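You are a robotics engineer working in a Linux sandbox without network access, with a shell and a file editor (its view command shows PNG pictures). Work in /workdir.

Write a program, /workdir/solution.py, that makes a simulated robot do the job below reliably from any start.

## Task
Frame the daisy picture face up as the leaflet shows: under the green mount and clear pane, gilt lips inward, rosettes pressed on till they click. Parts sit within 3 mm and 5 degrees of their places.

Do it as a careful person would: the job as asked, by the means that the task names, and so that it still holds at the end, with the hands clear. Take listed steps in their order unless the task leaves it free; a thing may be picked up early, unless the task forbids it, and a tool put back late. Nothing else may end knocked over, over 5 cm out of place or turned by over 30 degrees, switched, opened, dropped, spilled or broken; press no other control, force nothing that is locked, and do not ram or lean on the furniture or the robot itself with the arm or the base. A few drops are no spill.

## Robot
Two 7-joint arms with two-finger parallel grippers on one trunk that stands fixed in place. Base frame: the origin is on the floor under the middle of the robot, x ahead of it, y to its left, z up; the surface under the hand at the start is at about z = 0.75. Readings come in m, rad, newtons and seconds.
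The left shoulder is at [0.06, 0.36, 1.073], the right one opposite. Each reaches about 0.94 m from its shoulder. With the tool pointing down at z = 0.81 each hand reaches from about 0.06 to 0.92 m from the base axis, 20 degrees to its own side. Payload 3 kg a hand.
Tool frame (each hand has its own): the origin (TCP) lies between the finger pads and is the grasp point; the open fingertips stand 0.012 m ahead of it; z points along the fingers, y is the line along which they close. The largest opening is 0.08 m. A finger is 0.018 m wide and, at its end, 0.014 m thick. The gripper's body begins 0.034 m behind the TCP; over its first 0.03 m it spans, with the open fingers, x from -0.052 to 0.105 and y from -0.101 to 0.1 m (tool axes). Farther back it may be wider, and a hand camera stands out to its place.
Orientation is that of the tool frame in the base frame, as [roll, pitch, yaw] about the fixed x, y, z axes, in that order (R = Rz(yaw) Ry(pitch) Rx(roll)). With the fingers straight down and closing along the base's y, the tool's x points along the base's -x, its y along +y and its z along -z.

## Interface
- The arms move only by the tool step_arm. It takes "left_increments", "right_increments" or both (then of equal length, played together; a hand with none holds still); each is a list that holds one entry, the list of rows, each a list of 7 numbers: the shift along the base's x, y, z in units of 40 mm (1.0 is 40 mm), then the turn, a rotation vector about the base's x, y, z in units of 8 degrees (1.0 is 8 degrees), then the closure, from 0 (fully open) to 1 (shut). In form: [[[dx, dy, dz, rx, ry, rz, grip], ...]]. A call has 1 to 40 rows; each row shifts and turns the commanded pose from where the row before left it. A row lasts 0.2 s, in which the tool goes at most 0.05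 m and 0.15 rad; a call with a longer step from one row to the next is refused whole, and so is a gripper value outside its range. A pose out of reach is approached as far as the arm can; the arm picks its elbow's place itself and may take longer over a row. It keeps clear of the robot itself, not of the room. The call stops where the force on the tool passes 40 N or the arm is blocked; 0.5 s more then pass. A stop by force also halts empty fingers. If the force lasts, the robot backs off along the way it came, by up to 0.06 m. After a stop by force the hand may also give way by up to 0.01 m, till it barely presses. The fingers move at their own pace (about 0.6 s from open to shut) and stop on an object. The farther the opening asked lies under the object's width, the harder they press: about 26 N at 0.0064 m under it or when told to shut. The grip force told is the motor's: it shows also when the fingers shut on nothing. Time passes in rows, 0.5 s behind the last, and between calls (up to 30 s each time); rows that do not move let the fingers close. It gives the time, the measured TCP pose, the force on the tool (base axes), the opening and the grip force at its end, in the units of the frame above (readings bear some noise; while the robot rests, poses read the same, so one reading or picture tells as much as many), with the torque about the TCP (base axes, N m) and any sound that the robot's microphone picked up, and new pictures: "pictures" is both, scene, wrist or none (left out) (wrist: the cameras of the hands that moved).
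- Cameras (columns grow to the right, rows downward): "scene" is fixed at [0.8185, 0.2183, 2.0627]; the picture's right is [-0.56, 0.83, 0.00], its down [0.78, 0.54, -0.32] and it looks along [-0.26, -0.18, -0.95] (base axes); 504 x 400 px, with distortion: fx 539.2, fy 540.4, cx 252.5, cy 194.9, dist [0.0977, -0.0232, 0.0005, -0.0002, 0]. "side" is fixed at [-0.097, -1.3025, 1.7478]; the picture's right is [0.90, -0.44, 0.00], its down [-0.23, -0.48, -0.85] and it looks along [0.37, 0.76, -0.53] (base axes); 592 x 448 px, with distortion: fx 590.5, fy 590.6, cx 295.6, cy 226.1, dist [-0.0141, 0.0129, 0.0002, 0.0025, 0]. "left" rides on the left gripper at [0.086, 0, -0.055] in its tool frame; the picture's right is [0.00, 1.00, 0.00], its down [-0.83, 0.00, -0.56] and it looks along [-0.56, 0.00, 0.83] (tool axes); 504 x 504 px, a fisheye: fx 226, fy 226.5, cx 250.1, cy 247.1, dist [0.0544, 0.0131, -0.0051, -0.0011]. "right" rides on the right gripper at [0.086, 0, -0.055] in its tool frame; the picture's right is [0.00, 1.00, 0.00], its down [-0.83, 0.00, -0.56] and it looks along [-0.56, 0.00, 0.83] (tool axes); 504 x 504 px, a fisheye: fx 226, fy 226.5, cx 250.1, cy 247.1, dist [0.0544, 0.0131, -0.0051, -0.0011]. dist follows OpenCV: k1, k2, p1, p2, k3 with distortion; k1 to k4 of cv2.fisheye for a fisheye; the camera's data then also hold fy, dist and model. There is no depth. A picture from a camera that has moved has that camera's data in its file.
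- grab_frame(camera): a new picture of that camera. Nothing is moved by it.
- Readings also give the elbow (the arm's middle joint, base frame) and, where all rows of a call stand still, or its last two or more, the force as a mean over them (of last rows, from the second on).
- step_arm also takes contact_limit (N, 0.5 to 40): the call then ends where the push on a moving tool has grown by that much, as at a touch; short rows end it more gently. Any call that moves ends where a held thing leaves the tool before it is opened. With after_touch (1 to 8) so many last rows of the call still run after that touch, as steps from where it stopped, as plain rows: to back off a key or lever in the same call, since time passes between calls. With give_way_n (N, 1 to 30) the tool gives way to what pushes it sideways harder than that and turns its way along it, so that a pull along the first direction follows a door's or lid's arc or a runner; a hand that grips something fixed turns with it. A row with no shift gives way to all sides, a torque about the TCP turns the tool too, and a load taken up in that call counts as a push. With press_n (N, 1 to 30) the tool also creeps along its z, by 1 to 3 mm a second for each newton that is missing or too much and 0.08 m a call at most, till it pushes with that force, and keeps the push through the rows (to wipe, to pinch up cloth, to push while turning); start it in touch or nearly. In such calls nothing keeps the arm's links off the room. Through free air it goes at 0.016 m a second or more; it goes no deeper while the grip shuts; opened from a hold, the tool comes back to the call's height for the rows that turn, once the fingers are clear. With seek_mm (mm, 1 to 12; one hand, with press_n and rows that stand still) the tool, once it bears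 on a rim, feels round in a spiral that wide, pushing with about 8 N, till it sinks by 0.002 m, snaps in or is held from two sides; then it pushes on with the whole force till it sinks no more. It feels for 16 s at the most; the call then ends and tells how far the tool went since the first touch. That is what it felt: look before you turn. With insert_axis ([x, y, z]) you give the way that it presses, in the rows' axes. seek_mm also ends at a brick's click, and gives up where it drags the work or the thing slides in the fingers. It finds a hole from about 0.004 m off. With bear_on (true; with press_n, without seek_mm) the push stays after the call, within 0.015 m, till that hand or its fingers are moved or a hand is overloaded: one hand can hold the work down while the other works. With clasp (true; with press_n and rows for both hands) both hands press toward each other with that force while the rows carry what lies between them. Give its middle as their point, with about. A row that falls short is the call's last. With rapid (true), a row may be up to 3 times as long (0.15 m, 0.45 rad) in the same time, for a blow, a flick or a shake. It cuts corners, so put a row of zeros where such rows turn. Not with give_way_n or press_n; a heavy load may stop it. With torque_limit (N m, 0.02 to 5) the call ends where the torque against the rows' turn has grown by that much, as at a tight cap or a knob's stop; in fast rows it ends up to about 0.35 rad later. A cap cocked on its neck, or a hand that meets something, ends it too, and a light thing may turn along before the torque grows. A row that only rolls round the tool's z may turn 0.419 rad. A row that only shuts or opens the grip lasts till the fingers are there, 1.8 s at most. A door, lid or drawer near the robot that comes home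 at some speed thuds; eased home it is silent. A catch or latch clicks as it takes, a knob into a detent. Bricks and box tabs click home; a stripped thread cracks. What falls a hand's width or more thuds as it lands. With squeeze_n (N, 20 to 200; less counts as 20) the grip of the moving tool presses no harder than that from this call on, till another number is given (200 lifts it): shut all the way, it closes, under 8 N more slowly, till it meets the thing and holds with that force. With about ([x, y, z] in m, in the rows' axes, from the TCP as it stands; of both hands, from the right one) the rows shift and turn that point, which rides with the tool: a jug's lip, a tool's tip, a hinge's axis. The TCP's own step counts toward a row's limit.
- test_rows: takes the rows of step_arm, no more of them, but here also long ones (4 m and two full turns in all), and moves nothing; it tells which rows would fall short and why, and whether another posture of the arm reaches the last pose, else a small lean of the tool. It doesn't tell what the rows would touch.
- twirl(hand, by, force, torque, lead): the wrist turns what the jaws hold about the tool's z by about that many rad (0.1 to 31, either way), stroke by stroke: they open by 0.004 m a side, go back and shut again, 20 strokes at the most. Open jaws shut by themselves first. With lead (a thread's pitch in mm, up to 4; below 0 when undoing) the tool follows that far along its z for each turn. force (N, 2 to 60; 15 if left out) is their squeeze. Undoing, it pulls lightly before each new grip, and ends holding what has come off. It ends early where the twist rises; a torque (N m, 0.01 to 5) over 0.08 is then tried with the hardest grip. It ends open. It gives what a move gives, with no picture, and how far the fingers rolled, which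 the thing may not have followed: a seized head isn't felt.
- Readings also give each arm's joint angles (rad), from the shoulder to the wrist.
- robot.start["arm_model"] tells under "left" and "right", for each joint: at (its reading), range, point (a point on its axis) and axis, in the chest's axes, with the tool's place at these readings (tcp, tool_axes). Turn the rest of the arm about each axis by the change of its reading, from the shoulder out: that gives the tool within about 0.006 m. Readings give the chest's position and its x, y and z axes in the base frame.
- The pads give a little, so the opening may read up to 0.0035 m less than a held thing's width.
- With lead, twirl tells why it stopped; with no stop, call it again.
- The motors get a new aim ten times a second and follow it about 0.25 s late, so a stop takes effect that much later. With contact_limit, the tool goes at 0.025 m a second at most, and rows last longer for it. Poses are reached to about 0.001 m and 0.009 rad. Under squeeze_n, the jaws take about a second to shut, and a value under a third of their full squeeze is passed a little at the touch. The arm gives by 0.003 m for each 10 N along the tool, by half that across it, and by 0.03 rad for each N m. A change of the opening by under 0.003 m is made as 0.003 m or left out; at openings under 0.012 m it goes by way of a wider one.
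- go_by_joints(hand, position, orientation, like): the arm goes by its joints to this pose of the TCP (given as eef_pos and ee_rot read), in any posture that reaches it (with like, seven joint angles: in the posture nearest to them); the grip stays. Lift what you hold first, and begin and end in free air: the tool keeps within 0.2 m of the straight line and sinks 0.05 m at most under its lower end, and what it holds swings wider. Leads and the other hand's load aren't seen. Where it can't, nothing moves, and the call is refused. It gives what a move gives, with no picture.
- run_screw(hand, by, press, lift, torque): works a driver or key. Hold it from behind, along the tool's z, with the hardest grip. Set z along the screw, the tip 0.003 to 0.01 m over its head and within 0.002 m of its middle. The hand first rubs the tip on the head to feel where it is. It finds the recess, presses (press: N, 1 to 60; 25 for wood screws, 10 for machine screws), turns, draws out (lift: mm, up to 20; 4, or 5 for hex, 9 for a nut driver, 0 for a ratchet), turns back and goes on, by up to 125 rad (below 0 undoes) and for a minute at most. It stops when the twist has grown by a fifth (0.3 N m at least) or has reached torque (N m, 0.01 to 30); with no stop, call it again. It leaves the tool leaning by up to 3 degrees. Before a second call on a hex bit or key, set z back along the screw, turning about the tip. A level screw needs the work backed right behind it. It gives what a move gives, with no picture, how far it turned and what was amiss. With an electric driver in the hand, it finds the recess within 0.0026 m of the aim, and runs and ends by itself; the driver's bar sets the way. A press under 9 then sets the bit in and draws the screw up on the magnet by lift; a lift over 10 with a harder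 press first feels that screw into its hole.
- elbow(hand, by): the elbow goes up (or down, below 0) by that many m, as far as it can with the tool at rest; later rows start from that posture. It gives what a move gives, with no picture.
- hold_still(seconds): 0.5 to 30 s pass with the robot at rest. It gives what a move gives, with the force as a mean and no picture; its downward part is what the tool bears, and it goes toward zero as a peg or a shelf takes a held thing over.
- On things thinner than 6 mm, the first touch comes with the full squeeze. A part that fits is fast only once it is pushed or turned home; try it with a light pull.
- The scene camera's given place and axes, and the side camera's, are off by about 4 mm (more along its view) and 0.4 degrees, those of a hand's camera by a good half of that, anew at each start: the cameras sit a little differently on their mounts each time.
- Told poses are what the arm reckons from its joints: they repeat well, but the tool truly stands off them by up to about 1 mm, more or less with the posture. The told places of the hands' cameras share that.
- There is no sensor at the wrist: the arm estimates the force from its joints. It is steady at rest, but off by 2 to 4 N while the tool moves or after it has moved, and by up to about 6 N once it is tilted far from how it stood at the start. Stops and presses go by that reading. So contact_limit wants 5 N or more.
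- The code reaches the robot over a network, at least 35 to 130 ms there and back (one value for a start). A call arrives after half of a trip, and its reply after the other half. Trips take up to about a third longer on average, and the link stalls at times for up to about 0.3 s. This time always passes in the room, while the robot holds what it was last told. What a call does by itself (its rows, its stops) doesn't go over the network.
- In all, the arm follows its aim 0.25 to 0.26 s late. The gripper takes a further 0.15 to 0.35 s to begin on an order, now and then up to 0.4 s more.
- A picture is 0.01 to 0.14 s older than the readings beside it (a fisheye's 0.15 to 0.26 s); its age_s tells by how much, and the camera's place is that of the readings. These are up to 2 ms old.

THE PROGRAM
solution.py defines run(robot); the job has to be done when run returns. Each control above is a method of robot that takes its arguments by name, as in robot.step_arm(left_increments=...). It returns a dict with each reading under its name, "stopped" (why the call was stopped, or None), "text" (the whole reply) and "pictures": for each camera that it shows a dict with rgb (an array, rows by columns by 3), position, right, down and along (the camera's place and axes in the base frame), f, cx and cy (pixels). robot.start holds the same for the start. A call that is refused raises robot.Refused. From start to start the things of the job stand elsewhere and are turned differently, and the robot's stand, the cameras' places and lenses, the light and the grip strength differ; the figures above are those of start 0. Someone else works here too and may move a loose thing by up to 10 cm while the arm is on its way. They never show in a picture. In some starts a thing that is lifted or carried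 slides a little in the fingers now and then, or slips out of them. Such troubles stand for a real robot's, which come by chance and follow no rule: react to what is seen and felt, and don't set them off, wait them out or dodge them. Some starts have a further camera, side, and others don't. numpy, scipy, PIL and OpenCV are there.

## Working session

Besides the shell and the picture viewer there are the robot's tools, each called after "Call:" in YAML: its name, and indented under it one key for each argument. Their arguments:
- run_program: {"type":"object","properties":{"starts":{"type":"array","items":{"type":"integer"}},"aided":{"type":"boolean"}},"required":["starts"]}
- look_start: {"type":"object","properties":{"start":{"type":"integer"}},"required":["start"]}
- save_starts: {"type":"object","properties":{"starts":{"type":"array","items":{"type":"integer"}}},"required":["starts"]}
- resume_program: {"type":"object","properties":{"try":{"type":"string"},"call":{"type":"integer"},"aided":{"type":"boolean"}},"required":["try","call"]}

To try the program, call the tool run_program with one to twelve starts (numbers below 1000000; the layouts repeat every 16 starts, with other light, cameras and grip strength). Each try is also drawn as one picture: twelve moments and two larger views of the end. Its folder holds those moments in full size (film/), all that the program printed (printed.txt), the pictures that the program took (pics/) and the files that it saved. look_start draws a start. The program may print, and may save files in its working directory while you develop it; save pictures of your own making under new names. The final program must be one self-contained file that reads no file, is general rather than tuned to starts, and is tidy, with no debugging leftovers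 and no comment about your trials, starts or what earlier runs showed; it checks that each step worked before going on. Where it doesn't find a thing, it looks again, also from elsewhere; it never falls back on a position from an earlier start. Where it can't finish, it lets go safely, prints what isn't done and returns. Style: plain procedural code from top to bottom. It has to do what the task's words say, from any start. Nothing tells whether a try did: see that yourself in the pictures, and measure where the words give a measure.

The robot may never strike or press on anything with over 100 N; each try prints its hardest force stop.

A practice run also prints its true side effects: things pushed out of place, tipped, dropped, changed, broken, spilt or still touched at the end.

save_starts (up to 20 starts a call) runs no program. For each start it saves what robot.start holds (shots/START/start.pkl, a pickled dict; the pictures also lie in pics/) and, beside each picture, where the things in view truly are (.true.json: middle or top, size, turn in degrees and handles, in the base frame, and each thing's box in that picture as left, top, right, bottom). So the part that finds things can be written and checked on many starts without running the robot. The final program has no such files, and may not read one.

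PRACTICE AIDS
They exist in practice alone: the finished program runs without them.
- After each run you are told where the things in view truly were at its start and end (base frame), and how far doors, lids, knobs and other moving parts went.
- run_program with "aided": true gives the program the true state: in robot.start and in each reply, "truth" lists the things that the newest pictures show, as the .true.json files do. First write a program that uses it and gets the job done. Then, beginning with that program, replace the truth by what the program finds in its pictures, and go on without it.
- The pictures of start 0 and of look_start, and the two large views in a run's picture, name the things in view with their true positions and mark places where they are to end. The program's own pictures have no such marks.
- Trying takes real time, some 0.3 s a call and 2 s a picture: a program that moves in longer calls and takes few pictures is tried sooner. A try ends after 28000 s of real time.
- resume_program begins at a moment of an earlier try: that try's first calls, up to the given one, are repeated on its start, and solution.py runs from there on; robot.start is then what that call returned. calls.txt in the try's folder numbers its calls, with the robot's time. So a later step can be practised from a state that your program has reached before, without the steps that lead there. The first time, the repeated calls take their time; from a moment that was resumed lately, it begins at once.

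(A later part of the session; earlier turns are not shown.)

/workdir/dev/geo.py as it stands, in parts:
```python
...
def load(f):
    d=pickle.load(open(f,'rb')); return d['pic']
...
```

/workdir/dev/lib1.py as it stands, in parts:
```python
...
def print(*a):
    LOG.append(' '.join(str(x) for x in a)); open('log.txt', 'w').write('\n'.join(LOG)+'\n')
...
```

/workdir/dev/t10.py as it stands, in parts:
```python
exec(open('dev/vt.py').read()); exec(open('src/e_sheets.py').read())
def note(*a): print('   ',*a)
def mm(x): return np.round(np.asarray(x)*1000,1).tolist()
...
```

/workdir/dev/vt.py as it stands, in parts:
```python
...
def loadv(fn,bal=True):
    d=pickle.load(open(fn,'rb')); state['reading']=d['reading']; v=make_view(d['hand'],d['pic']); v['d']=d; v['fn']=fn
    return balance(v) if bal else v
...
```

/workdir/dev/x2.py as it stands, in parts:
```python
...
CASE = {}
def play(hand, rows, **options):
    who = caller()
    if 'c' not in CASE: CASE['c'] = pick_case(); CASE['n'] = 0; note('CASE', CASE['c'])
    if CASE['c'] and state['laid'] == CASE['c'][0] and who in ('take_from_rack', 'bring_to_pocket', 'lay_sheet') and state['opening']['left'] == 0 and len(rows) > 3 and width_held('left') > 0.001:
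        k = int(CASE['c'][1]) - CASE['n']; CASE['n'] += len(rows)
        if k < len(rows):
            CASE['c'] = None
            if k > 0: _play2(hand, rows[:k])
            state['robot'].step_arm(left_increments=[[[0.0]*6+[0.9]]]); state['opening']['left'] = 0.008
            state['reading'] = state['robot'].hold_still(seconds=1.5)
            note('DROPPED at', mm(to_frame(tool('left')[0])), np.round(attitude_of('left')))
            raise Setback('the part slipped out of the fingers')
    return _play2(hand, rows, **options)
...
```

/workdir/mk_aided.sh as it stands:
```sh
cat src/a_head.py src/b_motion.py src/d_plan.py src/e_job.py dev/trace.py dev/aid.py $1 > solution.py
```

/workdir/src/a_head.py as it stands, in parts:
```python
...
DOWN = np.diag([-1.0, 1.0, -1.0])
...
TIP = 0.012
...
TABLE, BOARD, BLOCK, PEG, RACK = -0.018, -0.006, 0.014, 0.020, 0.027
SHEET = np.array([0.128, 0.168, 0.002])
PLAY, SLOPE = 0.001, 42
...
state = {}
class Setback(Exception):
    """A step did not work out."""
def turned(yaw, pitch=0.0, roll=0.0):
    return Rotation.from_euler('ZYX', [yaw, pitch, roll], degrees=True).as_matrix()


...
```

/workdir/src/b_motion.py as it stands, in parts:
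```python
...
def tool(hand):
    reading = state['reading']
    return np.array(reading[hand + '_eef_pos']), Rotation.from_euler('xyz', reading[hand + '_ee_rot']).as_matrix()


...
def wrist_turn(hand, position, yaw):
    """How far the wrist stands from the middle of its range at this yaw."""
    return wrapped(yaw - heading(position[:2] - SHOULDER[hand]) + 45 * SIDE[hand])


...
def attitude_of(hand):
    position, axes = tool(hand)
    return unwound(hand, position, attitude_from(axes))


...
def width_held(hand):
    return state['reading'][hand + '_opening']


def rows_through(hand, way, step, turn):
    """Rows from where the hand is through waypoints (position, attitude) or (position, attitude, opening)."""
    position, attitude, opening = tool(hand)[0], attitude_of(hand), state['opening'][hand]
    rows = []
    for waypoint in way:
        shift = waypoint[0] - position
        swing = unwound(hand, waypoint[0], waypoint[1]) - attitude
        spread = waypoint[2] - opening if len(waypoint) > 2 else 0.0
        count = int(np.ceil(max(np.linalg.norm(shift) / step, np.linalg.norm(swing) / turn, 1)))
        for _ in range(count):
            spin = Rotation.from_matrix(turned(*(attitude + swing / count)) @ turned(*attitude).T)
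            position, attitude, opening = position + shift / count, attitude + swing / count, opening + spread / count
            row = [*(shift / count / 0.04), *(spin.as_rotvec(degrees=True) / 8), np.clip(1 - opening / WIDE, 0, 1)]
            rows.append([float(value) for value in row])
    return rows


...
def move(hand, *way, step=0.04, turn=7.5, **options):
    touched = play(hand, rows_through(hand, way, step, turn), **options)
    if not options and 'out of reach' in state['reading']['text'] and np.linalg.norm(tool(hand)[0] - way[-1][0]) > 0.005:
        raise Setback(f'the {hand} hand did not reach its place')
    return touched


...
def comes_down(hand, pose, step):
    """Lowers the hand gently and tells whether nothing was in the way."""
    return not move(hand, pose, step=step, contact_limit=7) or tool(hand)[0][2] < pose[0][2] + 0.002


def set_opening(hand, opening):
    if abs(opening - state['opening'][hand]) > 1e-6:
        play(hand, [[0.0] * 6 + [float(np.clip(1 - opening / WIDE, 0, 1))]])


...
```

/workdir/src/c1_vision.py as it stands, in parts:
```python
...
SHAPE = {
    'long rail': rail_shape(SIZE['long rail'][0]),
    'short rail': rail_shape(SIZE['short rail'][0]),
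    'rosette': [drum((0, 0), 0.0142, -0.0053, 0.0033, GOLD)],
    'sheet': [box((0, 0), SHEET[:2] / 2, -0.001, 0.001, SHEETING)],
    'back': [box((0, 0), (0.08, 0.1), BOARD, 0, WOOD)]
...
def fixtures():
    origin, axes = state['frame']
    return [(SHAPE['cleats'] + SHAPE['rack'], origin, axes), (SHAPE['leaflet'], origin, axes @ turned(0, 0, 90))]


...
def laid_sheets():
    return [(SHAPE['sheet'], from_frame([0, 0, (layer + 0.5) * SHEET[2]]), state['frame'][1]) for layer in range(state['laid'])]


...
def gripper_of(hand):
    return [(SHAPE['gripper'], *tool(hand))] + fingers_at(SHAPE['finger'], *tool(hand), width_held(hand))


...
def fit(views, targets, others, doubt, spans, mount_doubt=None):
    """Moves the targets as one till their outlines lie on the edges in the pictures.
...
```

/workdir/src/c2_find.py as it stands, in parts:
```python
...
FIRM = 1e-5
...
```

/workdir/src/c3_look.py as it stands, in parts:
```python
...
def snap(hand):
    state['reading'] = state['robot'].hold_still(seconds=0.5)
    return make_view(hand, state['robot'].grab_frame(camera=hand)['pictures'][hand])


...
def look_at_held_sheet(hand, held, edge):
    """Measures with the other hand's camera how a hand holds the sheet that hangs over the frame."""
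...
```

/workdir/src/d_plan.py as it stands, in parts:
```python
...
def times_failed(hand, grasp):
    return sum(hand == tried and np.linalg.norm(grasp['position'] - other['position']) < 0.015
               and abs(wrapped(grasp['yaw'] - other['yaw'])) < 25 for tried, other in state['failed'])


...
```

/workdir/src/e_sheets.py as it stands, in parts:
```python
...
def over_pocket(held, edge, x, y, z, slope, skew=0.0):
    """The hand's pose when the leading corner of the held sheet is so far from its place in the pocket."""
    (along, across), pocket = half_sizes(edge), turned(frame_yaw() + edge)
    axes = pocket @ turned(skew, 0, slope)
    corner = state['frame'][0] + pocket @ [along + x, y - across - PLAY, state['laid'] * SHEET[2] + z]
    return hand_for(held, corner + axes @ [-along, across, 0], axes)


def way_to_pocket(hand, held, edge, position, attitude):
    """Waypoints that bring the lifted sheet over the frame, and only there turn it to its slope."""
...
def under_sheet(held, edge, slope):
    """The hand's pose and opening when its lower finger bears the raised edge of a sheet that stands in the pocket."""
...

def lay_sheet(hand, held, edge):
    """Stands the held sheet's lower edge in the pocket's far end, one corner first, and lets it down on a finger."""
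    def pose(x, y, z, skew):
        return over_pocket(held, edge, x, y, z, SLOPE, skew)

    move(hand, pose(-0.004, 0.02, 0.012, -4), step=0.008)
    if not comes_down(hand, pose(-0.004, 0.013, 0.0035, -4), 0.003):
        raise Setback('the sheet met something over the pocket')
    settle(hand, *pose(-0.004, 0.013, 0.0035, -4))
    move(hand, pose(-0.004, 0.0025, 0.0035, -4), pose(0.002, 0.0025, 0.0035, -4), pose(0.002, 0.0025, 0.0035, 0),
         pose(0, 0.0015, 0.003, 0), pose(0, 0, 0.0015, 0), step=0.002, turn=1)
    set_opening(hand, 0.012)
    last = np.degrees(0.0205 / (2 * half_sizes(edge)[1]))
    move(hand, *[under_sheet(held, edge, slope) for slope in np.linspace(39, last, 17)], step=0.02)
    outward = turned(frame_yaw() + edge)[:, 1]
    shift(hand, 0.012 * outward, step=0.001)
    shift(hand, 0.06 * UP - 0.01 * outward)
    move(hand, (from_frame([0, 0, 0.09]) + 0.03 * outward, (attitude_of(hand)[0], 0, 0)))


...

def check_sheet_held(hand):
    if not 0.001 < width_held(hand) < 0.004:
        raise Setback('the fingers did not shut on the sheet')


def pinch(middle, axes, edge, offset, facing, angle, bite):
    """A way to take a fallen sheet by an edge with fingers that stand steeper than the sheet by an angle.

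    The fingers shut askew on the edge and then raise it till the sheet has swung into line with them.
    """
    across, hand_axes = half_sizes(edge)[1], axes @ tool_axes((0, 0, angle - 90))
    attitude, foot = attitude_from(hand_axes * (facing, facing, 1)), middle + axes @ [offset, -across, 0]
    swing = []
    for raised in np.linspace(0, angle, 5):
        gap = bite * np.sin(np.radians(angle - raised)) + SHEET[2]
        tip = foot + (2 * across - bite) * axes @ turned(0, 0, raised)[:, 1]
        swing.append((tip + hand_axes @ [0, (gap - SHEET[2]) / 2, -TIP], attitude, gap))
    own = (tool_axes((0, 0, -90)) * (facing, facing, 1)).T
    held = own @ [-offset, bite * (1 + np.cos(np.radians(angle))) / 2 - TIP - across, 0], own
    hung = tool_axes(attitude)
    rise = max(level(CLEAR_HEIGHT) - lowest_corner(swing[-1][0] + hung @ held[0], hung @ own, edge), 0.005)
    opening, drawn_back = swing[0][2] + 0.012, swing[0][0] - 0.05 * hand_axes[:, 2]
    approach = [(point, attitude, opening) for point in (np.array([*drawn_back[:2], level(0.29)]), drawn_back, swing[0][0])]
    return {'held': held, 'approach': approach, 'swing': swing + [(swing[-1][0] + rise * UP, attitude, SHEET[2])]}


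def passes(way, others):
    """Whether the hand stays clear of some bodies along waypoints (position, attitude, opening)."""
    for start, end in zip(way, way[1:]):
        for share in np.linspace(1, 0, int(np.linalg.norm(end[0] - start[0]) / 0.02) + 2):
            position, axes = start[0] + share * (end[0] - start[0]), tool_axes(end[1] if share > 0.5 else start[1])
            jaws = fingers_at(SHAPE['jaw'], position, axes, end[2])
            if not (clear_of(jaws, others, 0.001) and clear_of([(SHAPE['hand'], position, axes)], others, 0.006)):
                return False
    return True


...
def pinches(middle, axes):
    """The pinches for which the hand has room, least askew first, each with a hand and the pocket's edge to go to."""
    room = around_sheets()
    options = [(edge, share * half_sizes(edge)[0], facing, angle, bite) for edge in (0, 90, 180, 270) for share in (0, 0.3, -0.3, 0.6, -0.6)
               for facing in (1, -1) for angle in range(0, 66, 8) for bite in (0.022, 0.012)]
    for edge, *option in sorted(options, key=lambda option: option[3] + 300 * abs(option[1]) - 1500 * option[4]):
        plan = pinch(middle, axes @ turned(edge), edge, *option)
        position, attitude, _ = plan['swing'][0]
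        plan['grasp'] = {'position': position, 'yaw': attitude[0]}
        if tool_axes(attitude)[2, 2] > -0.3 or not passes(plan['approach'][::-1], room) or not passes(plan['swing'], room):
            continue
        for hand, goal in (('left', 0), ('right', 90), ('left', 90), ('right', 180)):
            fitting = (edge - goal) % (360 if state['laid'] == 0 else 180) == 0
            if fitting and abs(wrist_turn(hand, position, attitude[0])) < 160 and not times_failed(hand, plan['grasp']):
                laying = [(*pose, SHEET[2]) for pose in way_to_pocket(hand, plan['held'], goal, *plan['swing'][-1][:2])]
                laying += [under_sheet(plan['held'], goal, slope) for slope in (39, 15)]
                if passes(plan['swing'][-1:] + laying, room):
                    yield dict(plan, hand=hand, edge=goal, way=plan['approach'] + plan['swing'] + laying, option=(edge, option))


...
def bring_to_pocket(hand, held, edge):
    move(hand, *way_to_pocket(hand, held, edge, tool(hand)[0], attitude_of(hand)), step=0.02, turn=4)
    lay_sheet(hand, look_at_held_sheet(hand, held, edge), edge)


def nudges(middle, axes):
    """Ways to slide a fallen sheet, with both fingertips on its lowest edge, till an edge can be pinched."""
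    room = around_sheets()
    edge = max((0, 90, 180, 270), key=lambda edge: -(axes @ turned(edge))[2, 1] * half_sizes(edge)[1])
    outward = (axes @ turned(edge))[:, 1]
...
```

Call:
run_program:
  starts: [20,28,27,16,15,19]
  aided: true

```text
start 20: the program ran to its end; ended at 399 s after 208 calls; force stops 0; side effects: none; picture: runs/019_start20/film.png
truly, at the start (base frame, m): frame back middle [0.575, -0.08, 0.775], turned -90.0 degrees; finished daisy picture middle [0.565, 0.118, 0.851], turned 90.0 degrees; window mount middle [0.565, 0.174, 0.851], turned -90.0 degrees; acrylic pane middle [0.565, 0.218, 0.851], turned 90.0 degrees; long frame rail middle [0.645, -0.342, 0.769], turned 94.0 degrees; long frame rail middle [0.565, -0.342, 0.769], turned 88.0 degrees; short frame rail middle [0.514, -0.298, 0.769], turned -77.0 degrees; short frame rail middle [0.465, -0.315, 0.769], turned -90.0 degrees; corner rosette middle [0.461, 0.282, 0.756], turned -51.0 degrees; corner rosette middle [0.434, -0.06, 0.768], turned -176.0 degrees; corner rosette middle [0.417, -0.321, 0.768], turned 166.0 degrees; corner rosette middle [0.398, -0.123, 0.764], turned 105.0 degrees; framing drawing board middle [0.665, -0.08, 0.773], turned -90.0 degrees; leaflet middle [0.822, -0.08, 0.895], turned -90.0 degrees
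truly, at the end (base frame, m): frame back middle [0.575, -0.081, 0.775], turned -90.0 degrees; finished daisy picture middle [0.575, -0.082, 0.769], turned -90.0 degrees; window mount middle [0.575, -0.081, 0.771], turned -90.0 degrees; acrylic pane middle [0.575, -0.082, 0.773], turned -90.0 degrees; long frame rail middle [0.645, -0.342, 0.769], turned 94.0 degrees; long frame rail middle [0.565, -0.342, 0.769], turned 88.0 degrees; short frame rail middle [0.514, -0.298, 0.769], turned -77.0 degrees; short frame rail middle [0.465, -0.315, 0.769], turned -90.0 degrees; corner rosette middle [0.461, 0.282, 0.756], turned -51.0 degrees; corner rosette middle [0.434, -0.06, 0.768], turned -176.0 degrees; corner rosette middle [0.417, -0.321, 0.768], turned 166.0 degrees; corner rosette middle [0.398, -0.123, 0.764], turned 106.0 degrees
Setback: the part slipped out of the fingers
Setback: the left hand did not reach its place
RECOVERED

start 28: the program ran to its end; ended at 380 s after 155 calls; force stops 0; side effects: none; picture: runs/019_start28/film.png
truly, at the start (base frame, m): frame back middle [0.525, -0.08, 0.775], turned -90.0 degrees; finished daisy picture middle [0.515, 0.119, 0.851], turned 90.0 degrees; window mount middle [0.515, 0.174, 0.851], turned -90.0 degrees; acrylic pane middle [0.515, 0.219, 0.851], turned 90.0 degrees; long frame rail middle [0.645, -0.37, 0.769], turned 41.0 degrees; long frame rail middle [0.525, -0.315, 0.769], turned -90.0 degrees; short frame rail middle [0.456, -0.354, 0.769], turned 78.0 degrees; short frame rail middle [0.344, -0.314, 0.757], turned -90.0 degrees; corner rosette middle [0.391, 0.104, 0.768], turned -76.0 degrees; corner rosette middle [0.349, -0.037, 0.765], turned 59.0 degrees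; corner rosette middle [0.359, -0.121, 0.768], turned -110.0 degrees; corner rosette middle [0.479, -0.22, 0.768], turned 52.0 degrees; leaflet middle [0.772, -0.08, 0.895], turned -90.0 degrees; framing drawing board middle [0.615, -0.08, 0.773], turned -90.0 degrees
truly, at the end (base frame, m): frame back middle [0.526, -0.079, 0.775], turned -90.0 degrees; finished daisy picture middle [0.525, -0.08, 0.769], turned -90.0 degrees; window mount middle [0.515, 0.175, 0.851], turned -90.0 degrees; acrylic pane middle [0.515, 0.218, 0.851], turned 90.0 degrees; long frame rail middle [0.645, -0.37, 0.769], turned 41.0 degrees; long frame rail middle [0.525, -0.315, 0.769], turned -90.0 degrees; short frame rail middle [0.456, -0.354, 0.769], turned 78.0 degrees; short frame rail middle [0.344, -0.314, 0.757], turned -90.0 degrees; corner rosette middle [0.391, 0.104, 0.768], turned -76.0 degrees; corner rosette middle [0.349, -0.037, 0.765], turned 58.0 degrees; corner rosette middle [0.359, -0.121, 0.768], turned -110.0 degrees; corner rosette middle [0.479, -0.22, 0.768], turned 52.0 degrees; daisy card set middle [0.64, -0.757, 0.759], turned -93.0 degrees
Setback: the part slipped out of the fingers
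RECOVERED

start 27: the program ran to its end; ended at 371 s after 178 calls; force stops 0; side effects: none; picture: runs/019_start27/film.png
truly, at the start (base frame, m): frame back middle [0.475, -0.08, 0.775], turned -90.0 degrees; finished daisy picture middle [0.465, 0.119, 0.851], turned 90.0 degrees; window mount middle [0.465, 0.174, 0.851], turned -90.0 degrees; acrylic pane middle [0.465, 0.219, 0.851], turned 90.0 degrees; long frame rail middle [0.589, -0.243, 0.769], turned 89.0 degrees; long frame rail middle [0.475, -0.315, 0.769], turned -90.0 degrees; short frame rail middle [0.42, -0.315, 0.769], turned -90.0 degrees; short frame rail middle [0.348, -0.328, 0.769], turned -123.0 degrees; corner rosette middle [0.528, 0.085, 0.768], turned 44.0 degrees; corner rosette middle [0.326, -0.224, 0.768], turned 112.0 degrees; corner rosette middle [0.306, -0.082, 0.768], turned 173.0 degrees; corner rosette middle [0.347, -0.011, 0.768], turned -162.0 degrees; leaflet middle [0.722, -0.08, 0.895], turned -90.0 degrees; framing drawing board middle [0.565, -0.08, 0.773], turned -90.0 degrees
truly, at the end (base frame, m): frame back middle [0.475, -0.08, 0.775], turned -90.0 degrees; finished daisy picture middle [0.476, -0.081, 0.769], turned -90.0 degrees; window mount middle [0.481, -0.043, 0.78], turned 158.0 degrees; acrylic pane middle [0.465, 0.218, 0.851], turned 90.0 degrees; long frame rail middle [0.589, -0.243, 0.769], turned 89.0 degrees; long frame rail middle [0.475, -0.315, 0.769], turned -90.0 degrees; short frame rail middle [0.42, -0.315, 0.769], turned -90.0 degrees; short frame rail middle [0.348, -0.328, 0.769], turned -123.0 degrees; corner rosette middle [0.527, 0.085, 0.768], turned 43.0 degrees; corner rosette middle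 [0.326, -0.224, 0.768], turned 112.0 degrees; corner rosette middle [0.306, -0.082, 0.768], turned 173.0 degrees; corner rosette middle [0.347, -0.011, 0.768], turned -162.0 degrees; daisy card set middle [0.59, -0.757, 0.759], turned -93.0 degrees
Setback: the part slipped out of the fingers
Setback: the fingers did not shut on the sheet
Setback: the sheet met something over the pocket
Setback: the part slipped out of the fingers
Not put in place: mount, pane, long rail, long rail, short rail, short rail, rosette, rosette, rosette, rosette

start 16: the program ran to its end; ended at 364 s after 176 calls; force stops 0; side effects: none; picture: runs/019_start16/film.png
truly, at the start (base frame, m): frame back middle [0.625, -0.03, 0.775], turned -90.0 degrees; finished daisy picture middle [0.615, 0.169, 0.851], turned 90.0 degrees; window mount middle [0.615, 0.224, 0.851], turned -90.0 degrees; acrylic pane middle [0.615, 0.269, 0.851], turned 90.0 degrees; long frame rail middle [0.68, -0.265, 0.769], turned -90.0 degrees; long frame rail middle [0.518, -0.358, 0.769], turned 176.0 degrees; short frame rail middle [0.563, -0.221, 0.769], turned -100.0 degrees; short frame rail middle [0.515, -0.265, 0.769], turned -90.0 degrees; corner rosette middle [0.446, 0.095, 0.763], turned -108.0 degrees; corner rosette middle [0.447, -0.065, 0.764], turned 141.0 degrees; corner rosette middle [0.634, -0.236, 0.768], turned 4.0 degrees; corner rosette middle [0.467, -0.182, 0.768], turned 103.0 degrees; framing drawing board middle [0.715, -0.03, 0.773], turned -90.0 degrees; leaflet middle [0.872, -0.03, 0.895], turned -90.0 degrees
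truly, at the end (base frame, m): frame back middle [0.626, -0.029, 0.775], turned -90.0 degrees; finished daisy picture middle [0.626, -0.03, 0.769], turned -90.0 degrees; window mount middle [0.625, -0.03, 0.771], turned -90.0 degrees; acrylic pane middle [0.627, -0.028, 0.773], turned -90.0 degrees; long frame rail middle [0.68, -0.265, 0.769], turned -90.0 degrees; long frame rail middle [0.518, -0.358, 0.769], turned 176.0 degrees; short frame rail middle [0.563, -0.221, 0.769], turned -100.0 degrees; short frame rail middle [0.515, -0.265, 0.769], turned -90.0 degrees; corner rosette middle [0.446, 0.095, 0.763], turned -108.0 degrees; corner rosette middle [0.447, -0.065, 0.764], turned 142.0 degrees; corner rosette middle [0.634, -0.236, 0.768], turned 4.0 degrees; corner rosette middle [0.467, -0.182, 0.768], turned 103.0 degrees
Setback: the part slipped out of the fingers
RECOVERED

start 15: the program ran to its end; ended at 269 s after 132 calls; force stops 0; side effects: none; picture: runs/019_start15/film.png
truly, at the start (base frame, m): frame back middle [0.675, -0.03, 0.775], turned -90.0 degrees; finished daisy picture middle [0.665, 0.169, 0.851], turned 90.0 degrees; window mount middle [0.665, 0.224, 0.851], turned -90.0 degrees; acrylic pane middle [0.665, 0.269, 0.851], turned 90.0 degrees; long frame rail middle [0.73, -0.265, 0.769], turned -90.0 degrees; long frame rail middle [0.675, -0.265, 0.769], turned -90.0 degrees; short frame rail middle [0.571, -0.207, 0.769], turned -19.0 degrees; short frame rail middle [0.559, -0.327, 0.769], turned 91.0 degrees; corner rosette middle [0.518, 0.056, 0.768], turned 85.0 degrees; corner rosette middle [0.498, 0.008, 0.764], turned -157.0 degrees; corner rosette middle [0.51, -0.087, 0.768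], turned 148.0 degrees; corner rosette middle [0.626, -0.276, 0.768], turned 12.0 degrees
truly, at the end (base frame, m): frame back middle [0.676, -0.03, 0.775], turned -90.0 degrees; finished daisy picture middle [0.676, -0.031, 0.769], turned -90.0 degrees; window mount middle [0.665, 0.225, 0.851], turned -90.0 degrees; acrylic pane middle [0.665, 0.269, 0.851], turned 90.0 degrees; long frame rail middle [0.73, -0.265, 0.769], turned -90.0 degrees; long frame rail middle [0.675, -0.265, 0.769], turned -90.0 degrees; short frame rail middle [0.571, -0.207, 0.769], turned -19.0 degrees; short frame rail middle [0.559, -0.327, 0.769], turned 91.0 degrees; corner rosette middle [0.518, 0.056, 0.768], turned 85.0 degrees; corner rosette middle [0.497, 0.008, 0.764], turned -157.0 degrees; corner rosette middle [0.51, -0.087, 0.768], turned 148.0 degrees; corner rosette middle [0.626, -0.276, 0.768], turned 12.0 degrees
Setback: the part slipped out of the fingers
Setback: the fingers did not shut on the sheet
RECOVERED

start 19: the program ran to its end; ended at 298 s after 173 calls; force stops 0; side effects: none; picture: runs/019_start19/film.png
truly, at the start (base frame, m): frame back middle [0.525, 0.07, 0.775], turned -90.0 degrees; finished daisy picture middle [0.515, 0.269, 0.851], turned 90.0 degrees; window mount middle [0.515, 0.324, 0.851], turned -90.0 degrees; acrylic pane middle [0.515, 0.369, 0.851], turned 90.0 degrees; long frame rail middle [0.628, -0.239, 0.769], turned 20.0 degrees; long frame rail middle [0.525, -0.165, 0.769], turned -90.0 degrees; short frame rail middle [0.457, -0.152, 0.769], turned -124.0 degrees; short frame rail middle [0.361, -0.208, 0.769], turned 107.0 degrees; corner rosette middle [0.396, 0.233, 0.768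], turned 26.0 degrees; corner rosette middle [0.384, -0.022, 0.768], turned -180.0 degrees; corner rosette middle [0.464, -0.067, 0.768], turned 86.0 degrees; corner rosette middle [0.347, -0.114, 0.763], turned -151.0 degrees; leaflet middle [0.772, 0.07, 0.895], turned -90.0 degrees; framing drawing board middle [0.615, 0.07, 0.773], turned -90.0 degrees
truly, at the end (base frame, m): frame back middle [0.525, 0.069, 0.775], turned -90.0 degrees; finished daisy picture middle [0.525, 0.069, 0.769], turned -90.0 degrees; window mount middle [0.504, 0.068, 0.779], turned -93.0 degrees; acrylic pane middle [0.515, 0.373, 0.851], turned -90.0 degrees; long frame rail middle [0.628, -0.239, 0.769], turned 20.0 degrees; long frame rail middle [0.525, -0.165, 0.769], turned -90.0 degrees; short frame rail middle [0.457, -0.152, 0.769], turned -124.0 degrees; short frame rail middle [0.361, -0.208, 0.769], turned 107.0 degrees; corner rosette middle [0.396, 0.233, 0.768], turned 26.0 degrees; corner rosette middle [0.384, -0.022, 0.768], turned -180.0 degrees; corner rosette middle [0.464, -0.067, 0.768], turned 86.0 degrees; corner rosette middle [0.347, -0.114, 0.763], turned -151.0 degrees; daisy card set middle [0.64, -0.607, 0.759], turned -93.0 degrees; teal gift box left front ear middle [0.659, -0.709, 0.751], turned to 0.0 degrees (shut 90.0, open 0.0); red paint tin middle [0.74, -0.607, 0.76], turned -87.0 degrees
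truly, parts that move: teal gift box left front ear turns from 90 (shut) to 0 (open) degrees: 0 at the start, 0 to 0 on the way, 0 at the end
Setback: the part slipped out of the fingers
Setback: row 11 steps farther than a row can; nothing moved
Setback: row 11 steps farther than a row can; nothing moved
Setback: the left hand did not reach its place
Not put in place: mount, pane, long rail, long rail, short rail, short rail, rosette, rosette, rosette, rosette
```

```bash
cd /workdir && cat > dev/drops.sh <<'E'
for r in runs/$1_start*; do echo "== $r"; sed -n '/CASE/p;/DROPPED/,$p' $r/log.txt | grep -v "racked False\|follow\|  free\|slipped" | head -${2:-14} | cut -c1-150; done
E
sh dev/drops.sh 019
```

```text
== runs/019_start15
   0.0 CASE [0.0, 12.0]
  88.6 DROPPED at [-9.1, 181.4, 195.1] [ -0.  -0. -22.]
 114.1   fallen 0.94 0.86 [5.2, 184.7, 38.5] [-5.5 -0.4 31.2]
 123.8   pinch right 90 [9.0e+01 2.5e-02 1.0e+00 5.6e+01 2.2e-02] [ 85. -31. -34.]
 137.4   jam 15.1 vs 20.2 [-2.9, -2.8, 3.0]
 142.2 RAISE next_step Setback('the fingers did not shut on the sheet')
 168.8   fallen 0.98 0.98 [-9.5, 142.2, 23.9] [-20.6  11.    7.9]
 178.4   pinch right 90 [9.0e+01 0.0e+00 1.0e+00 4.8e+01 2.2e-02] [ 68.  -8. -31.]
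 190.4   jam 14.8 vs 18.3 [0.7, 0.8, 3.8]
 205.0   sheet in hand 0.99 [3.9, -2.3, 0.1] [ 0. -0. -5.] [0.3, 0.5, 1.5]
 253.1   felt -0.2
 260.5   felt 0.0
 264.4 RECOVERED
== runs/019_start16
   0.0 CASE [2.0, 8.0]
 234.6 DROPPED at [-9.0, 300.2, 195.3] [  0.  -0. -11.]
 259.7   fallen 0.93 0.79 [8.3, 391.4, 6.2] [ -6.3  -0.1 -16.2]
 268.1   pinch left 90 [ 9.0e+01  0.0e+00 -1.0e+00  6.4e+01  2.2e-02] [-96. -16.  26.]
 285.4   jam 16.2 vs 21.8 [-1.0, 3.0, 4.6]
 305.0   sheet in hand 0.78 [7.1, 3.5, 0.2] [-0.1 -0.   2.9] [-0.2, 0.7, 0.6]
 341.5   felt -0.7
 349.4   felt -0.2
 353.5 RECOVERED
== runs/019_start19
   0.0 CASE [1.0, 9.0]
 156.7 DROPPED at [-10.8, 249.3, 195.6] [ -0.   0. -14.]
 179.0   fallen 0.92 0.77 [-10.6, 260.1, 97.4] [-0.4 -0.2 56.4]
 188.8   pinch left 90 [ 9.0e+01  0.0e+00 -1.0e+00  4.0e+01  2.2e-02] [-90.  56.  50.]
 188.8 RAISE move Refused('row 11 steps farther than a row can; nothing moved')
 212.7   fallen 0.92 0.77 [-10.6, 260.1, 97.6] [-0.4 -0.2 56.5]
 221.5   pinch left 90 [ 9.0e+01 -2.5e-02 -1.0e+00  4.0e+01  2.2e-02] [-90.  56.  50.]
 221.5 RAISE move Refused('row 11 steps farther than a row can; nothing moved')
 244.5   fallen 0.92 0.77 [-10.6, 260.3, 97.4] [-0.4 -0.2 56.4]
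 253.8   pinch left 90 [9.0e+01 0.0e+00 1.0e+00 4.8e+01 2.2e-02] [ 90. -56. -42.]
 268.1   jam 10.3 vs 18.3 [0.6, -2.8, 1.7]
 283.8   sheet in hand 0.94 [2.0, 2.4, 0.0] [0.  0.  3.1] [0.2, 1.1, 0.2]
 290.5    TEXT play ['left hand out of reach, approached as far as the arm can: row 1 (row 1: joint 6, 7 at its end (1 is at the sho']
 291.6    TEXT play ['left hand out of reach, approached as far as the arm can: row 3 (row 3: joint 6, 7 at its end (1 is at the sho']
== runs/019_start20
   0.0 CASE [2.0, 18.0]
 232.1 DROPPED at [-5.4, 165.8, 195.4] [ -0.   0. -22.]
 257.1   fallen 0.78 0.92 [-32.7, 185.4, 28.7] [ 1.3  0.6 17.5]
 264.8   pinch left 0 [ 0.0e+00  0.0e+00 -1.0e+00  1.6e+01  1.2e-02] [-179.   -1.   57.]
 278.1   jam 3.7 vs 5.3 [-2.2, -3.2, 3.0]
 289.0   sheet in hand 0.70 [0.0, -0.3, 0.1] [ 0.  -0.   0.3] [-0.2, 0.5, 0.3]
 316.6    TEXT play ['left hand out of reach, approached as far as the arm can: row 7 (row 7: joint 1 at its end (1 is at the should']
 316.6 RAISE move Setback('the left hand did not reach its place')
 317.9    TEXT play ['left hand out of reach, approached as far as the arm can: row 4 (row 4: joint 1 at its end (1 is at the should']
 347.3   fallen 0.97 0.39 [-0.7, -0.7, 6.0] [-0.1 -0.3  0. ]
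 347.3   fallen 0.97 0.39 [-0.7, -0.7, 6.0] [-0.1 -0.2  0. ]
 347.3   fallen 0.97 0.39 [-0.7, -0.8, 5.9] [-0.1 -0.2  0.1]
 360.8   fallen 0.97 0.38 [-0.6, -1.3, 5.1] [-0.1 -0.2  0.4]
 360.8   fallen 0.97 0.38 [-0.6, -1.3, 5.1] [-0.1 -0.2  0.5]
== runs/019_start27
   0.0 CASE [1.0, 15.0]
 165.3 DROPPED at [-6.4, 175.8, 195.2] [  0.   0. -22.]
 191.1   fallen 0.96 0.99 [-29.9, 193.6, 20.4] [  4.5 -10.2   9.8]
 201.7   pinch left 90 [2.7e+02 5.0e-02 1.0e+00 5.6e+01 2.2e-02] [-84.  10. -24.]
 215.4   jam 11.5 vs 20.2 [0.3, 0.6, 1.9]
 220.6 RAISE next_step Setback('the fingers did not shut on the sheet')
 227.9    touch withdraw [0.2, -0.1, 38.4] [0.0, 1.0, 1.5]
 254.2   fallen 0.96 0.90 [-98.3, 174.5, 14.4] [  3.8 -16.6   0.1]
 264.6   pinch left 90 [2.7e+02 2.5e-02 1.0e+00 5.6e+01 2.2e-02] [-86.   0. -17.]
 278.0   jam 11.3 vs 20.2 [0.3, -1.0, 1.6]
 302.0   sheet in hand 0.94 [8.8, -1.0, 0.0] [-0.   0.  -0.1] [-0.5, 0.8, 0.1]
 311.3    touch lay_sheet [-6.6, -0.4, 7.0] [0.8, -1.6, 1.1]
 311.3 RAISE next_step Setback('the sheet met something over the pocket')
 312.6    touch withdraw [-0.5, -0.5, 101.3] [1.0, -1.3, 1.4]
== runs/019_start28
   0.0 CASE [0.0, 16.0]
  96.8 DROPPED at [-4.9, 104.5, 194.2] [ -0.  -0. -22.]
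 124.7   fallen 0.97 0.98 [15.1, 113.6, 18.2] [-12.7  -4.8   8.1]
 134.6   nudge left [-5.5, -24.4, -0.0] -102
 152.1    touch slide [-0.4, 1.0, 9.9] [1.6, -1.1, 0.3]
 171.2   fallen 0.97 0.97 [16.4, 90.5, 16.0] [-18.9  -7.1   2. ]
 181.4   nudge left [-14.6, -42.6, -0.0] 341
 214.3    touch slide [0.3, -0.1, 10.8] [-0.1, -1.3, -0.8]
 232.2   fallen 0.99 0.99 [2.8, 49.0, 13.9] [-18.6  -6.9   2.5]
 241.6   nudge left [23.7, -8.0, -0.0] 341
 267.6    touch slide [-0.2, -0.6, 12.6] [0.8, -0.6, -0.1]
 283.6   fallen 1.00 1.00 [23.4, 41.6, 13.5] [-17.9  -0.2   8.1]
 293.6   pinch left 0 [0.0e+00 1.9e-02 1.0e+00 6.4e+01 2.2e-02] [-18.  -0. -18.]
 311.5   jam 18.0 vs 21.8 [0.9, 0.6, 2.7]
```

```bash
cd /workdir && python3 - <<'E'
s=open('src/e_sheets.py').read()
def rep(a,b,n=1):
    global s
    assert s.count(a)==n,(a,s.count(a)); s=s.replace(a,b)
rep("""        gap = bite * np.sin(np.radians(angle - raised)) + SHEET[2]
        tip = foot + (2 * across - bite) * axes @ turned(0, 0, raised)[:, 1]
        swing.append((tip + hand_axes @ [0, (gap - SHEET[2]) / 2, -TIP], attitude, gap))
""","""        gap = bite * np.tan(np.radians(angle - raised))
        rim = foot + 2 * across * axes @ turned(0, 0, raised)[:, 1]
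        swing.append((rim + hand_axes @ [0, -gap / 2, bite - TIP], attitude, gap + SHEET[2]))
""")
rep("own @ [-offset, bite * (1 + np.cos(np.radians(angle))) / 2 - TIP - across, 0]","own @ [-offset, bite - TIP - across, 0]")
rep("for bite in (0.022, 0.012)]","for bite in (0.018, 0.0115)]")
rep("option[3] + 300 * abs(option[1]) - 1500 * option[4]","option[3] + 300 * abs(option[1]) - 2500 * option[4]")
rep("""            if fitting and abs(wrist_turn(hand, position, attitude[0])) < 160 and not times_failed(hand, plan['grasp']):
                laying = [(*pose, SHEET[2]) for pose in way_to_pocket(hand, plan['held'], goal, *plan['swing'][-1][:2])]
                laying += [under_sheet(plan['held'], goal, slope) for slope in (39, 15)]
                if passes(plan['swing'][-1:] + laying, room):
""","""            if fitting and not times_failed(hand, plan['grasp']):
                laying = [(*pose, SHEET[2]) for pose in way_to_pocket(hand, plan['held'], goal, *plan['swing'][-1][:2])]
                laying += [under_sheet(plan['held'], goal, slope) for slope in (39, 22, 7)]
                wrist = max(abs(wrist_turn(hand, point, turn[0])) for point, turn, _ in (laying[0], laying[-1]))
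                if wrist < 140 and passes(plan['swing'][-1:] + laying[:-1], room):
""")
rep('''    """Stands the held sheet's lower edge in the pocket's far end, one corner first, and lets it down on a finger."""''',
'''    """Stands the held sheet's lower edge in the pocket's far end, one corner first; tells whether nothing was in the way."""''')
rep("def lay_sheet(hand","def stand_in_pocket(hand")
rep("        raise Setback('the sheet met something over the pocket')\n","        return False\n")
rep("""step=0.002, turn=1)
    set_opening(hand, 0.012)
""","""step=0.002, turn=1)
    return True


def let_down(hand, held, edge):
    \"\"\"Lowers the raised edge of the sheet that stands in the pocket on one finger, and draws that finger out.\"\"\"
    set_opening(hand, 0.012)
""")
rep("""    move(hand, *way_to_pocket(hand, held, edge, tool(hand)[0], attitude_of(hand)), step=0.02, turn=4)
    lay_sheet(hand, look_at_held_sheet(hand, held, edge), edge)
""","""    move(hand, *way_to_pocket(hand, held, edge, tool(hand)[0], attitude_of(hand)), step=0.02, turn=4)
    for _ in range(3):
        held = look_at_held_sheet(hand, held, edge)
        if stand_in_pocket(hand, held, edge):
            break
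        move(hand, over_pocket(held, edge, 0, 0.025, PEG + 0.008, SLOPE), step=0.008)
    let_down(hand, held, edge)
""")
rep("""    check_sheet_held(hand)


def bring""","""    note('  swung', mm(width_held(hand)))  # DEV
    if not 0.001 < width_held(hand) < 0.004: state['robot'].grab_frame(camera='scene'), snap(hand)  # DEV
    check_sheet_held(hand)


def bring""")
open('src/e_sheets.py','w').write(s)
s=open('src/b_motion.py').read()
rep("np.linalg.norm(swing) / turn, 1)))","np.hypot(abs(swing[0]) + abs(swing[2]), swing[1]) / turn, 1)))")
rep("""    return not move(hand, pose, step=step, contact_limit=7) or tool(hand)[0][2] < pose[0][2] + 0.002
""","""    return any(not move(hand, pose, step=step, contact_limit=7) or tool(hand)[0][2] < pose[0][2] + 0.002 for _ in range(2))
""")
open('src/b_motion.py','w').write(s)
E
sed -i "s/'lay_sheet')/'stand_in_pocket')/" dev/x2.py
python3 dev/t9b.py 018 019 | cut -c1-150
cat > dev/t13.py <<'E'
exec(open('dev/vt.py').read())
# right-camera in-hand measure against the frame seen in the same picture
for run in sorted(glob.glob('runs/016_start*')):
    out=[]
    for f in sorted(glob.glob(run+'/*_look_at_held_sheet.pkl')):
        d=pickle.load(open(f,'rb')); state.update(d['state']); v=loadv(f); v['gripper']+=gripper_of('left')
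        p,A=tool('left'); own=DOWN@turned(0,0,90); left=state['frame']; off=state['frames']['right'][0]-left[0]
        sheet=(SHAPE['sheet'],p+A@(own@[0,-0.072,0])+off,A@own)
        (m,o),sh=fit([v],[sheet],fixtures(),(0.004,0.004,0.0005,0.2,0.2,2),(14,7,3,2))
        fr,sh2=fit([v],[(SHAPE['back'],*state['frames']['right'])],fixtures()+laid_sheets()+[(SHAPE['sheet'],m,o)],(0.003,0.003,0.0003,FIRM,FIRM,0.7),(6,3,2))
        off2=fr[0]-left[0]; sheet2=(SHAPE['sheet'],sheet[1]-off+off2,sheet[2])
        (m2,o2),sh=fit([v],[sheet2],fixtures(),(0.004,0.004,0.0005,0.2,0.2,2),(14,7,3,2))
        out.append('%s->%s %.2f'%(np.round(sheet[2].T@(m-sheet[1])*1e3,1)[:2],np.round(sheet[2].T@(m2-sheet2[1])*1e3,1)[:2],sh2))
    print(run[-3:],' | '.join(out))
E
python3 dev/t13.py
```

```text
015_start14 mount [-10. 275. 104.] [ 0.  0. 65.] 0.3s left 0 [0.    0.    1.    0.    0.012] [  0.   0. -25.]
015_start15 mount [ 12. 194.  20.] [ 0.  9. 10.] 1.1s right 90 [90.    -0.05   1.    64.     0.018] [ 89. -10. -17.]
015_start16 mount [-12. 252.  90.] [-0. -0. 51.] 0.7s left 90 [90.     0.    -1.    32.     0.018] [-90.  51.  58.]
015_start17 pane [ -6. 191.  30.] [-0. -0. -1.] 0.9s left 0 [180.      0.      1.     56.      0.018] [180.   0. -33.]
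015_start19 pane [-10. 385.   7.] [ -0.   0. -17.] 1.0s left 0 [180.      0.      1.     64.      0.018] [180.  -0.  -9.]
015_start20 picture [-11. 227. 104.] [-0. -0. 64.] 0.7s left 0 [0.    0.    1.    0.    0.012] [ -0.  -0. -26.]
015_start21 pane [-23. 347.  15.] [ 11.   4. -20.] 1.1s left 0 [180.      0.      1.     56.      0.018] [-169.   -4.  -14.]
015_start23 picture [  8. 186.  40.] [-9. -0. 32.] 1.9s NUDGE right [-24.7, 3.9, 0.0]
015_start24 pane [ -2. 399. -11.] [ 0.  0. -5.] 18.5s
015_start27 picture [-10. 133.  24.] [-6.  7. 10.] 0.7s right 90 [90.     0.025  1.    48.     0.018] [ 83.  -9. -35.]
015_start28 picture [-10. 181.  38.] [-0. -0. 31.] 1.0s right 90 [90.     0.05   1.    40.     0.012] [ 90. -31. -50.]
018_start15 pane [ -8. 183.  26.] [-1.  0. 16.] 0.4s left 0 [ 0.     0.     1.    32.     0.018] [ -1.   0. -42.]
018_start16 pane [  7. 386.   6.] [ -5.  -0. -17.] 1.0s left 0 [180.      0.      1.     64.      0.018] [175.   0.  -9.]
018_start19 mount [  5. 193.  22.] [ 1.  9. 11.] 0.9s right 90 [90.    -0.025  1.    56.     0.018] [ 90. -10. -25.]
018_start20 mount [-12. 260.  98.] [-0.  0. 56.] 1.3s right 90 [90.     0.     1.    40.     0.018] [ 90. -56. -50.]
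018_start23 picture [-10. 228. 104.] [ 0.  0. 65.] 0.7s left 0 [0.    0.    1.    0.    0.012] [  0.   0. -25.]
018_start27 picture [ 12. 119.  22.] [-6. -4. 11.] 1.2s right 90 [90.     0.025  1.    64.     0.012] [ 85. -11. -30.]
018_start28 picture [ -9. 181.  38.] [ 0.  0. 31.] 0.5s right 90 [90.     0.05   1.    40.     0.018] [ 90. -31. -50.]
019_start15 picture [  5. 185.  38.] [-5. -0. 31.] 0.9s right 90 [90.     0.025  1.    64.     0.018] [ 85. -31. -26.]
019_start16 pane [  8. 391.   6.] [ -6.  -0. -16.] 1.0s left 0 [180.      0.      1.     64.      0.018] [174.   0. -10.]
019_start19 mount [-11. 260.  97.] [-0. -0. 56.] 1.3s right 90 [90.     0.     1.    40.     0.018] [ 90. -56. -50.]
019_start20 pane [-33. 185.  29.] [ 1.  1. 18.] 0.4s left 0 [ 0.     0.019 -1.    24.     0.018] [-179.   -1.   48.]
019_start27 mount [-30. 194.  20.] [  4. -10.  10.] 29.4s
019_start28 picture [ 15. 114.  18.] [-13.  -5.   8.] 24.2s NUDGE left [-68.3, 15.4, 0.0]
100 [-0.1  0.6]->[-0.4  0.7] 1.00 | [ 0.3 -0.4]->[0.4 0.2] 0.87 | [0.2 0.9]->[0.4 1.3] 0.87
101 [-0.3 -0.5]->[-1.1 -0.7] 1.00 | [-0.  -1.5]->[-0.2 -1.2] 0.85 | [ 0.3 -0.8]->[-1.1 -0.3] 0.87
102 [ 1.  -2.3]->[-0.5 -2.2] 1.00 | [ 2.1 -2.1]->[ 0.4 -1.6] 0.87 | [2.4 0. ]->[-0.2  0.3] 0.87
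103 [ 0.9 -2.1]->[ 0.5 -1. ] 1.00 | [ 1.  -2.7]->[-0.1 -1.2] 0.85 | [ 1.2 -1.3]->[0.3 0.1] 0.86
104 [-0.2 -1.2]->[ 0.1 -1.1] 1.00 | [ 0.1 -0.8]->[ 0.7 -0.5] 0.87 | [0.  0.4]->[-0.5  1. ] 0.87
105 [ 0.6 -1.4]->[ 0.2 -1.6] 1.00 | [-0.1 -1.1]->[-0.6 -0.9] 0.87 | [-0.1 -0.3]->[-0.6 -0. ] 0.87
106 [-0.3  0.1]->[-0.3 -0.1] 1.00 | [ 0.5 -0.7]->[ 0.3 -0.1] 0.87 | [ 0.6 -1.1]->[ 0.3 -0.6] 0.87
107 [ 0.3 -0.1]->[ 0.3 -0.6] 1.00 | [0.3 0. ]->[-0.1  0.3] 0.85 | [ 1.3 -1.4]->[ 0.8 -0.8] 0.87
```

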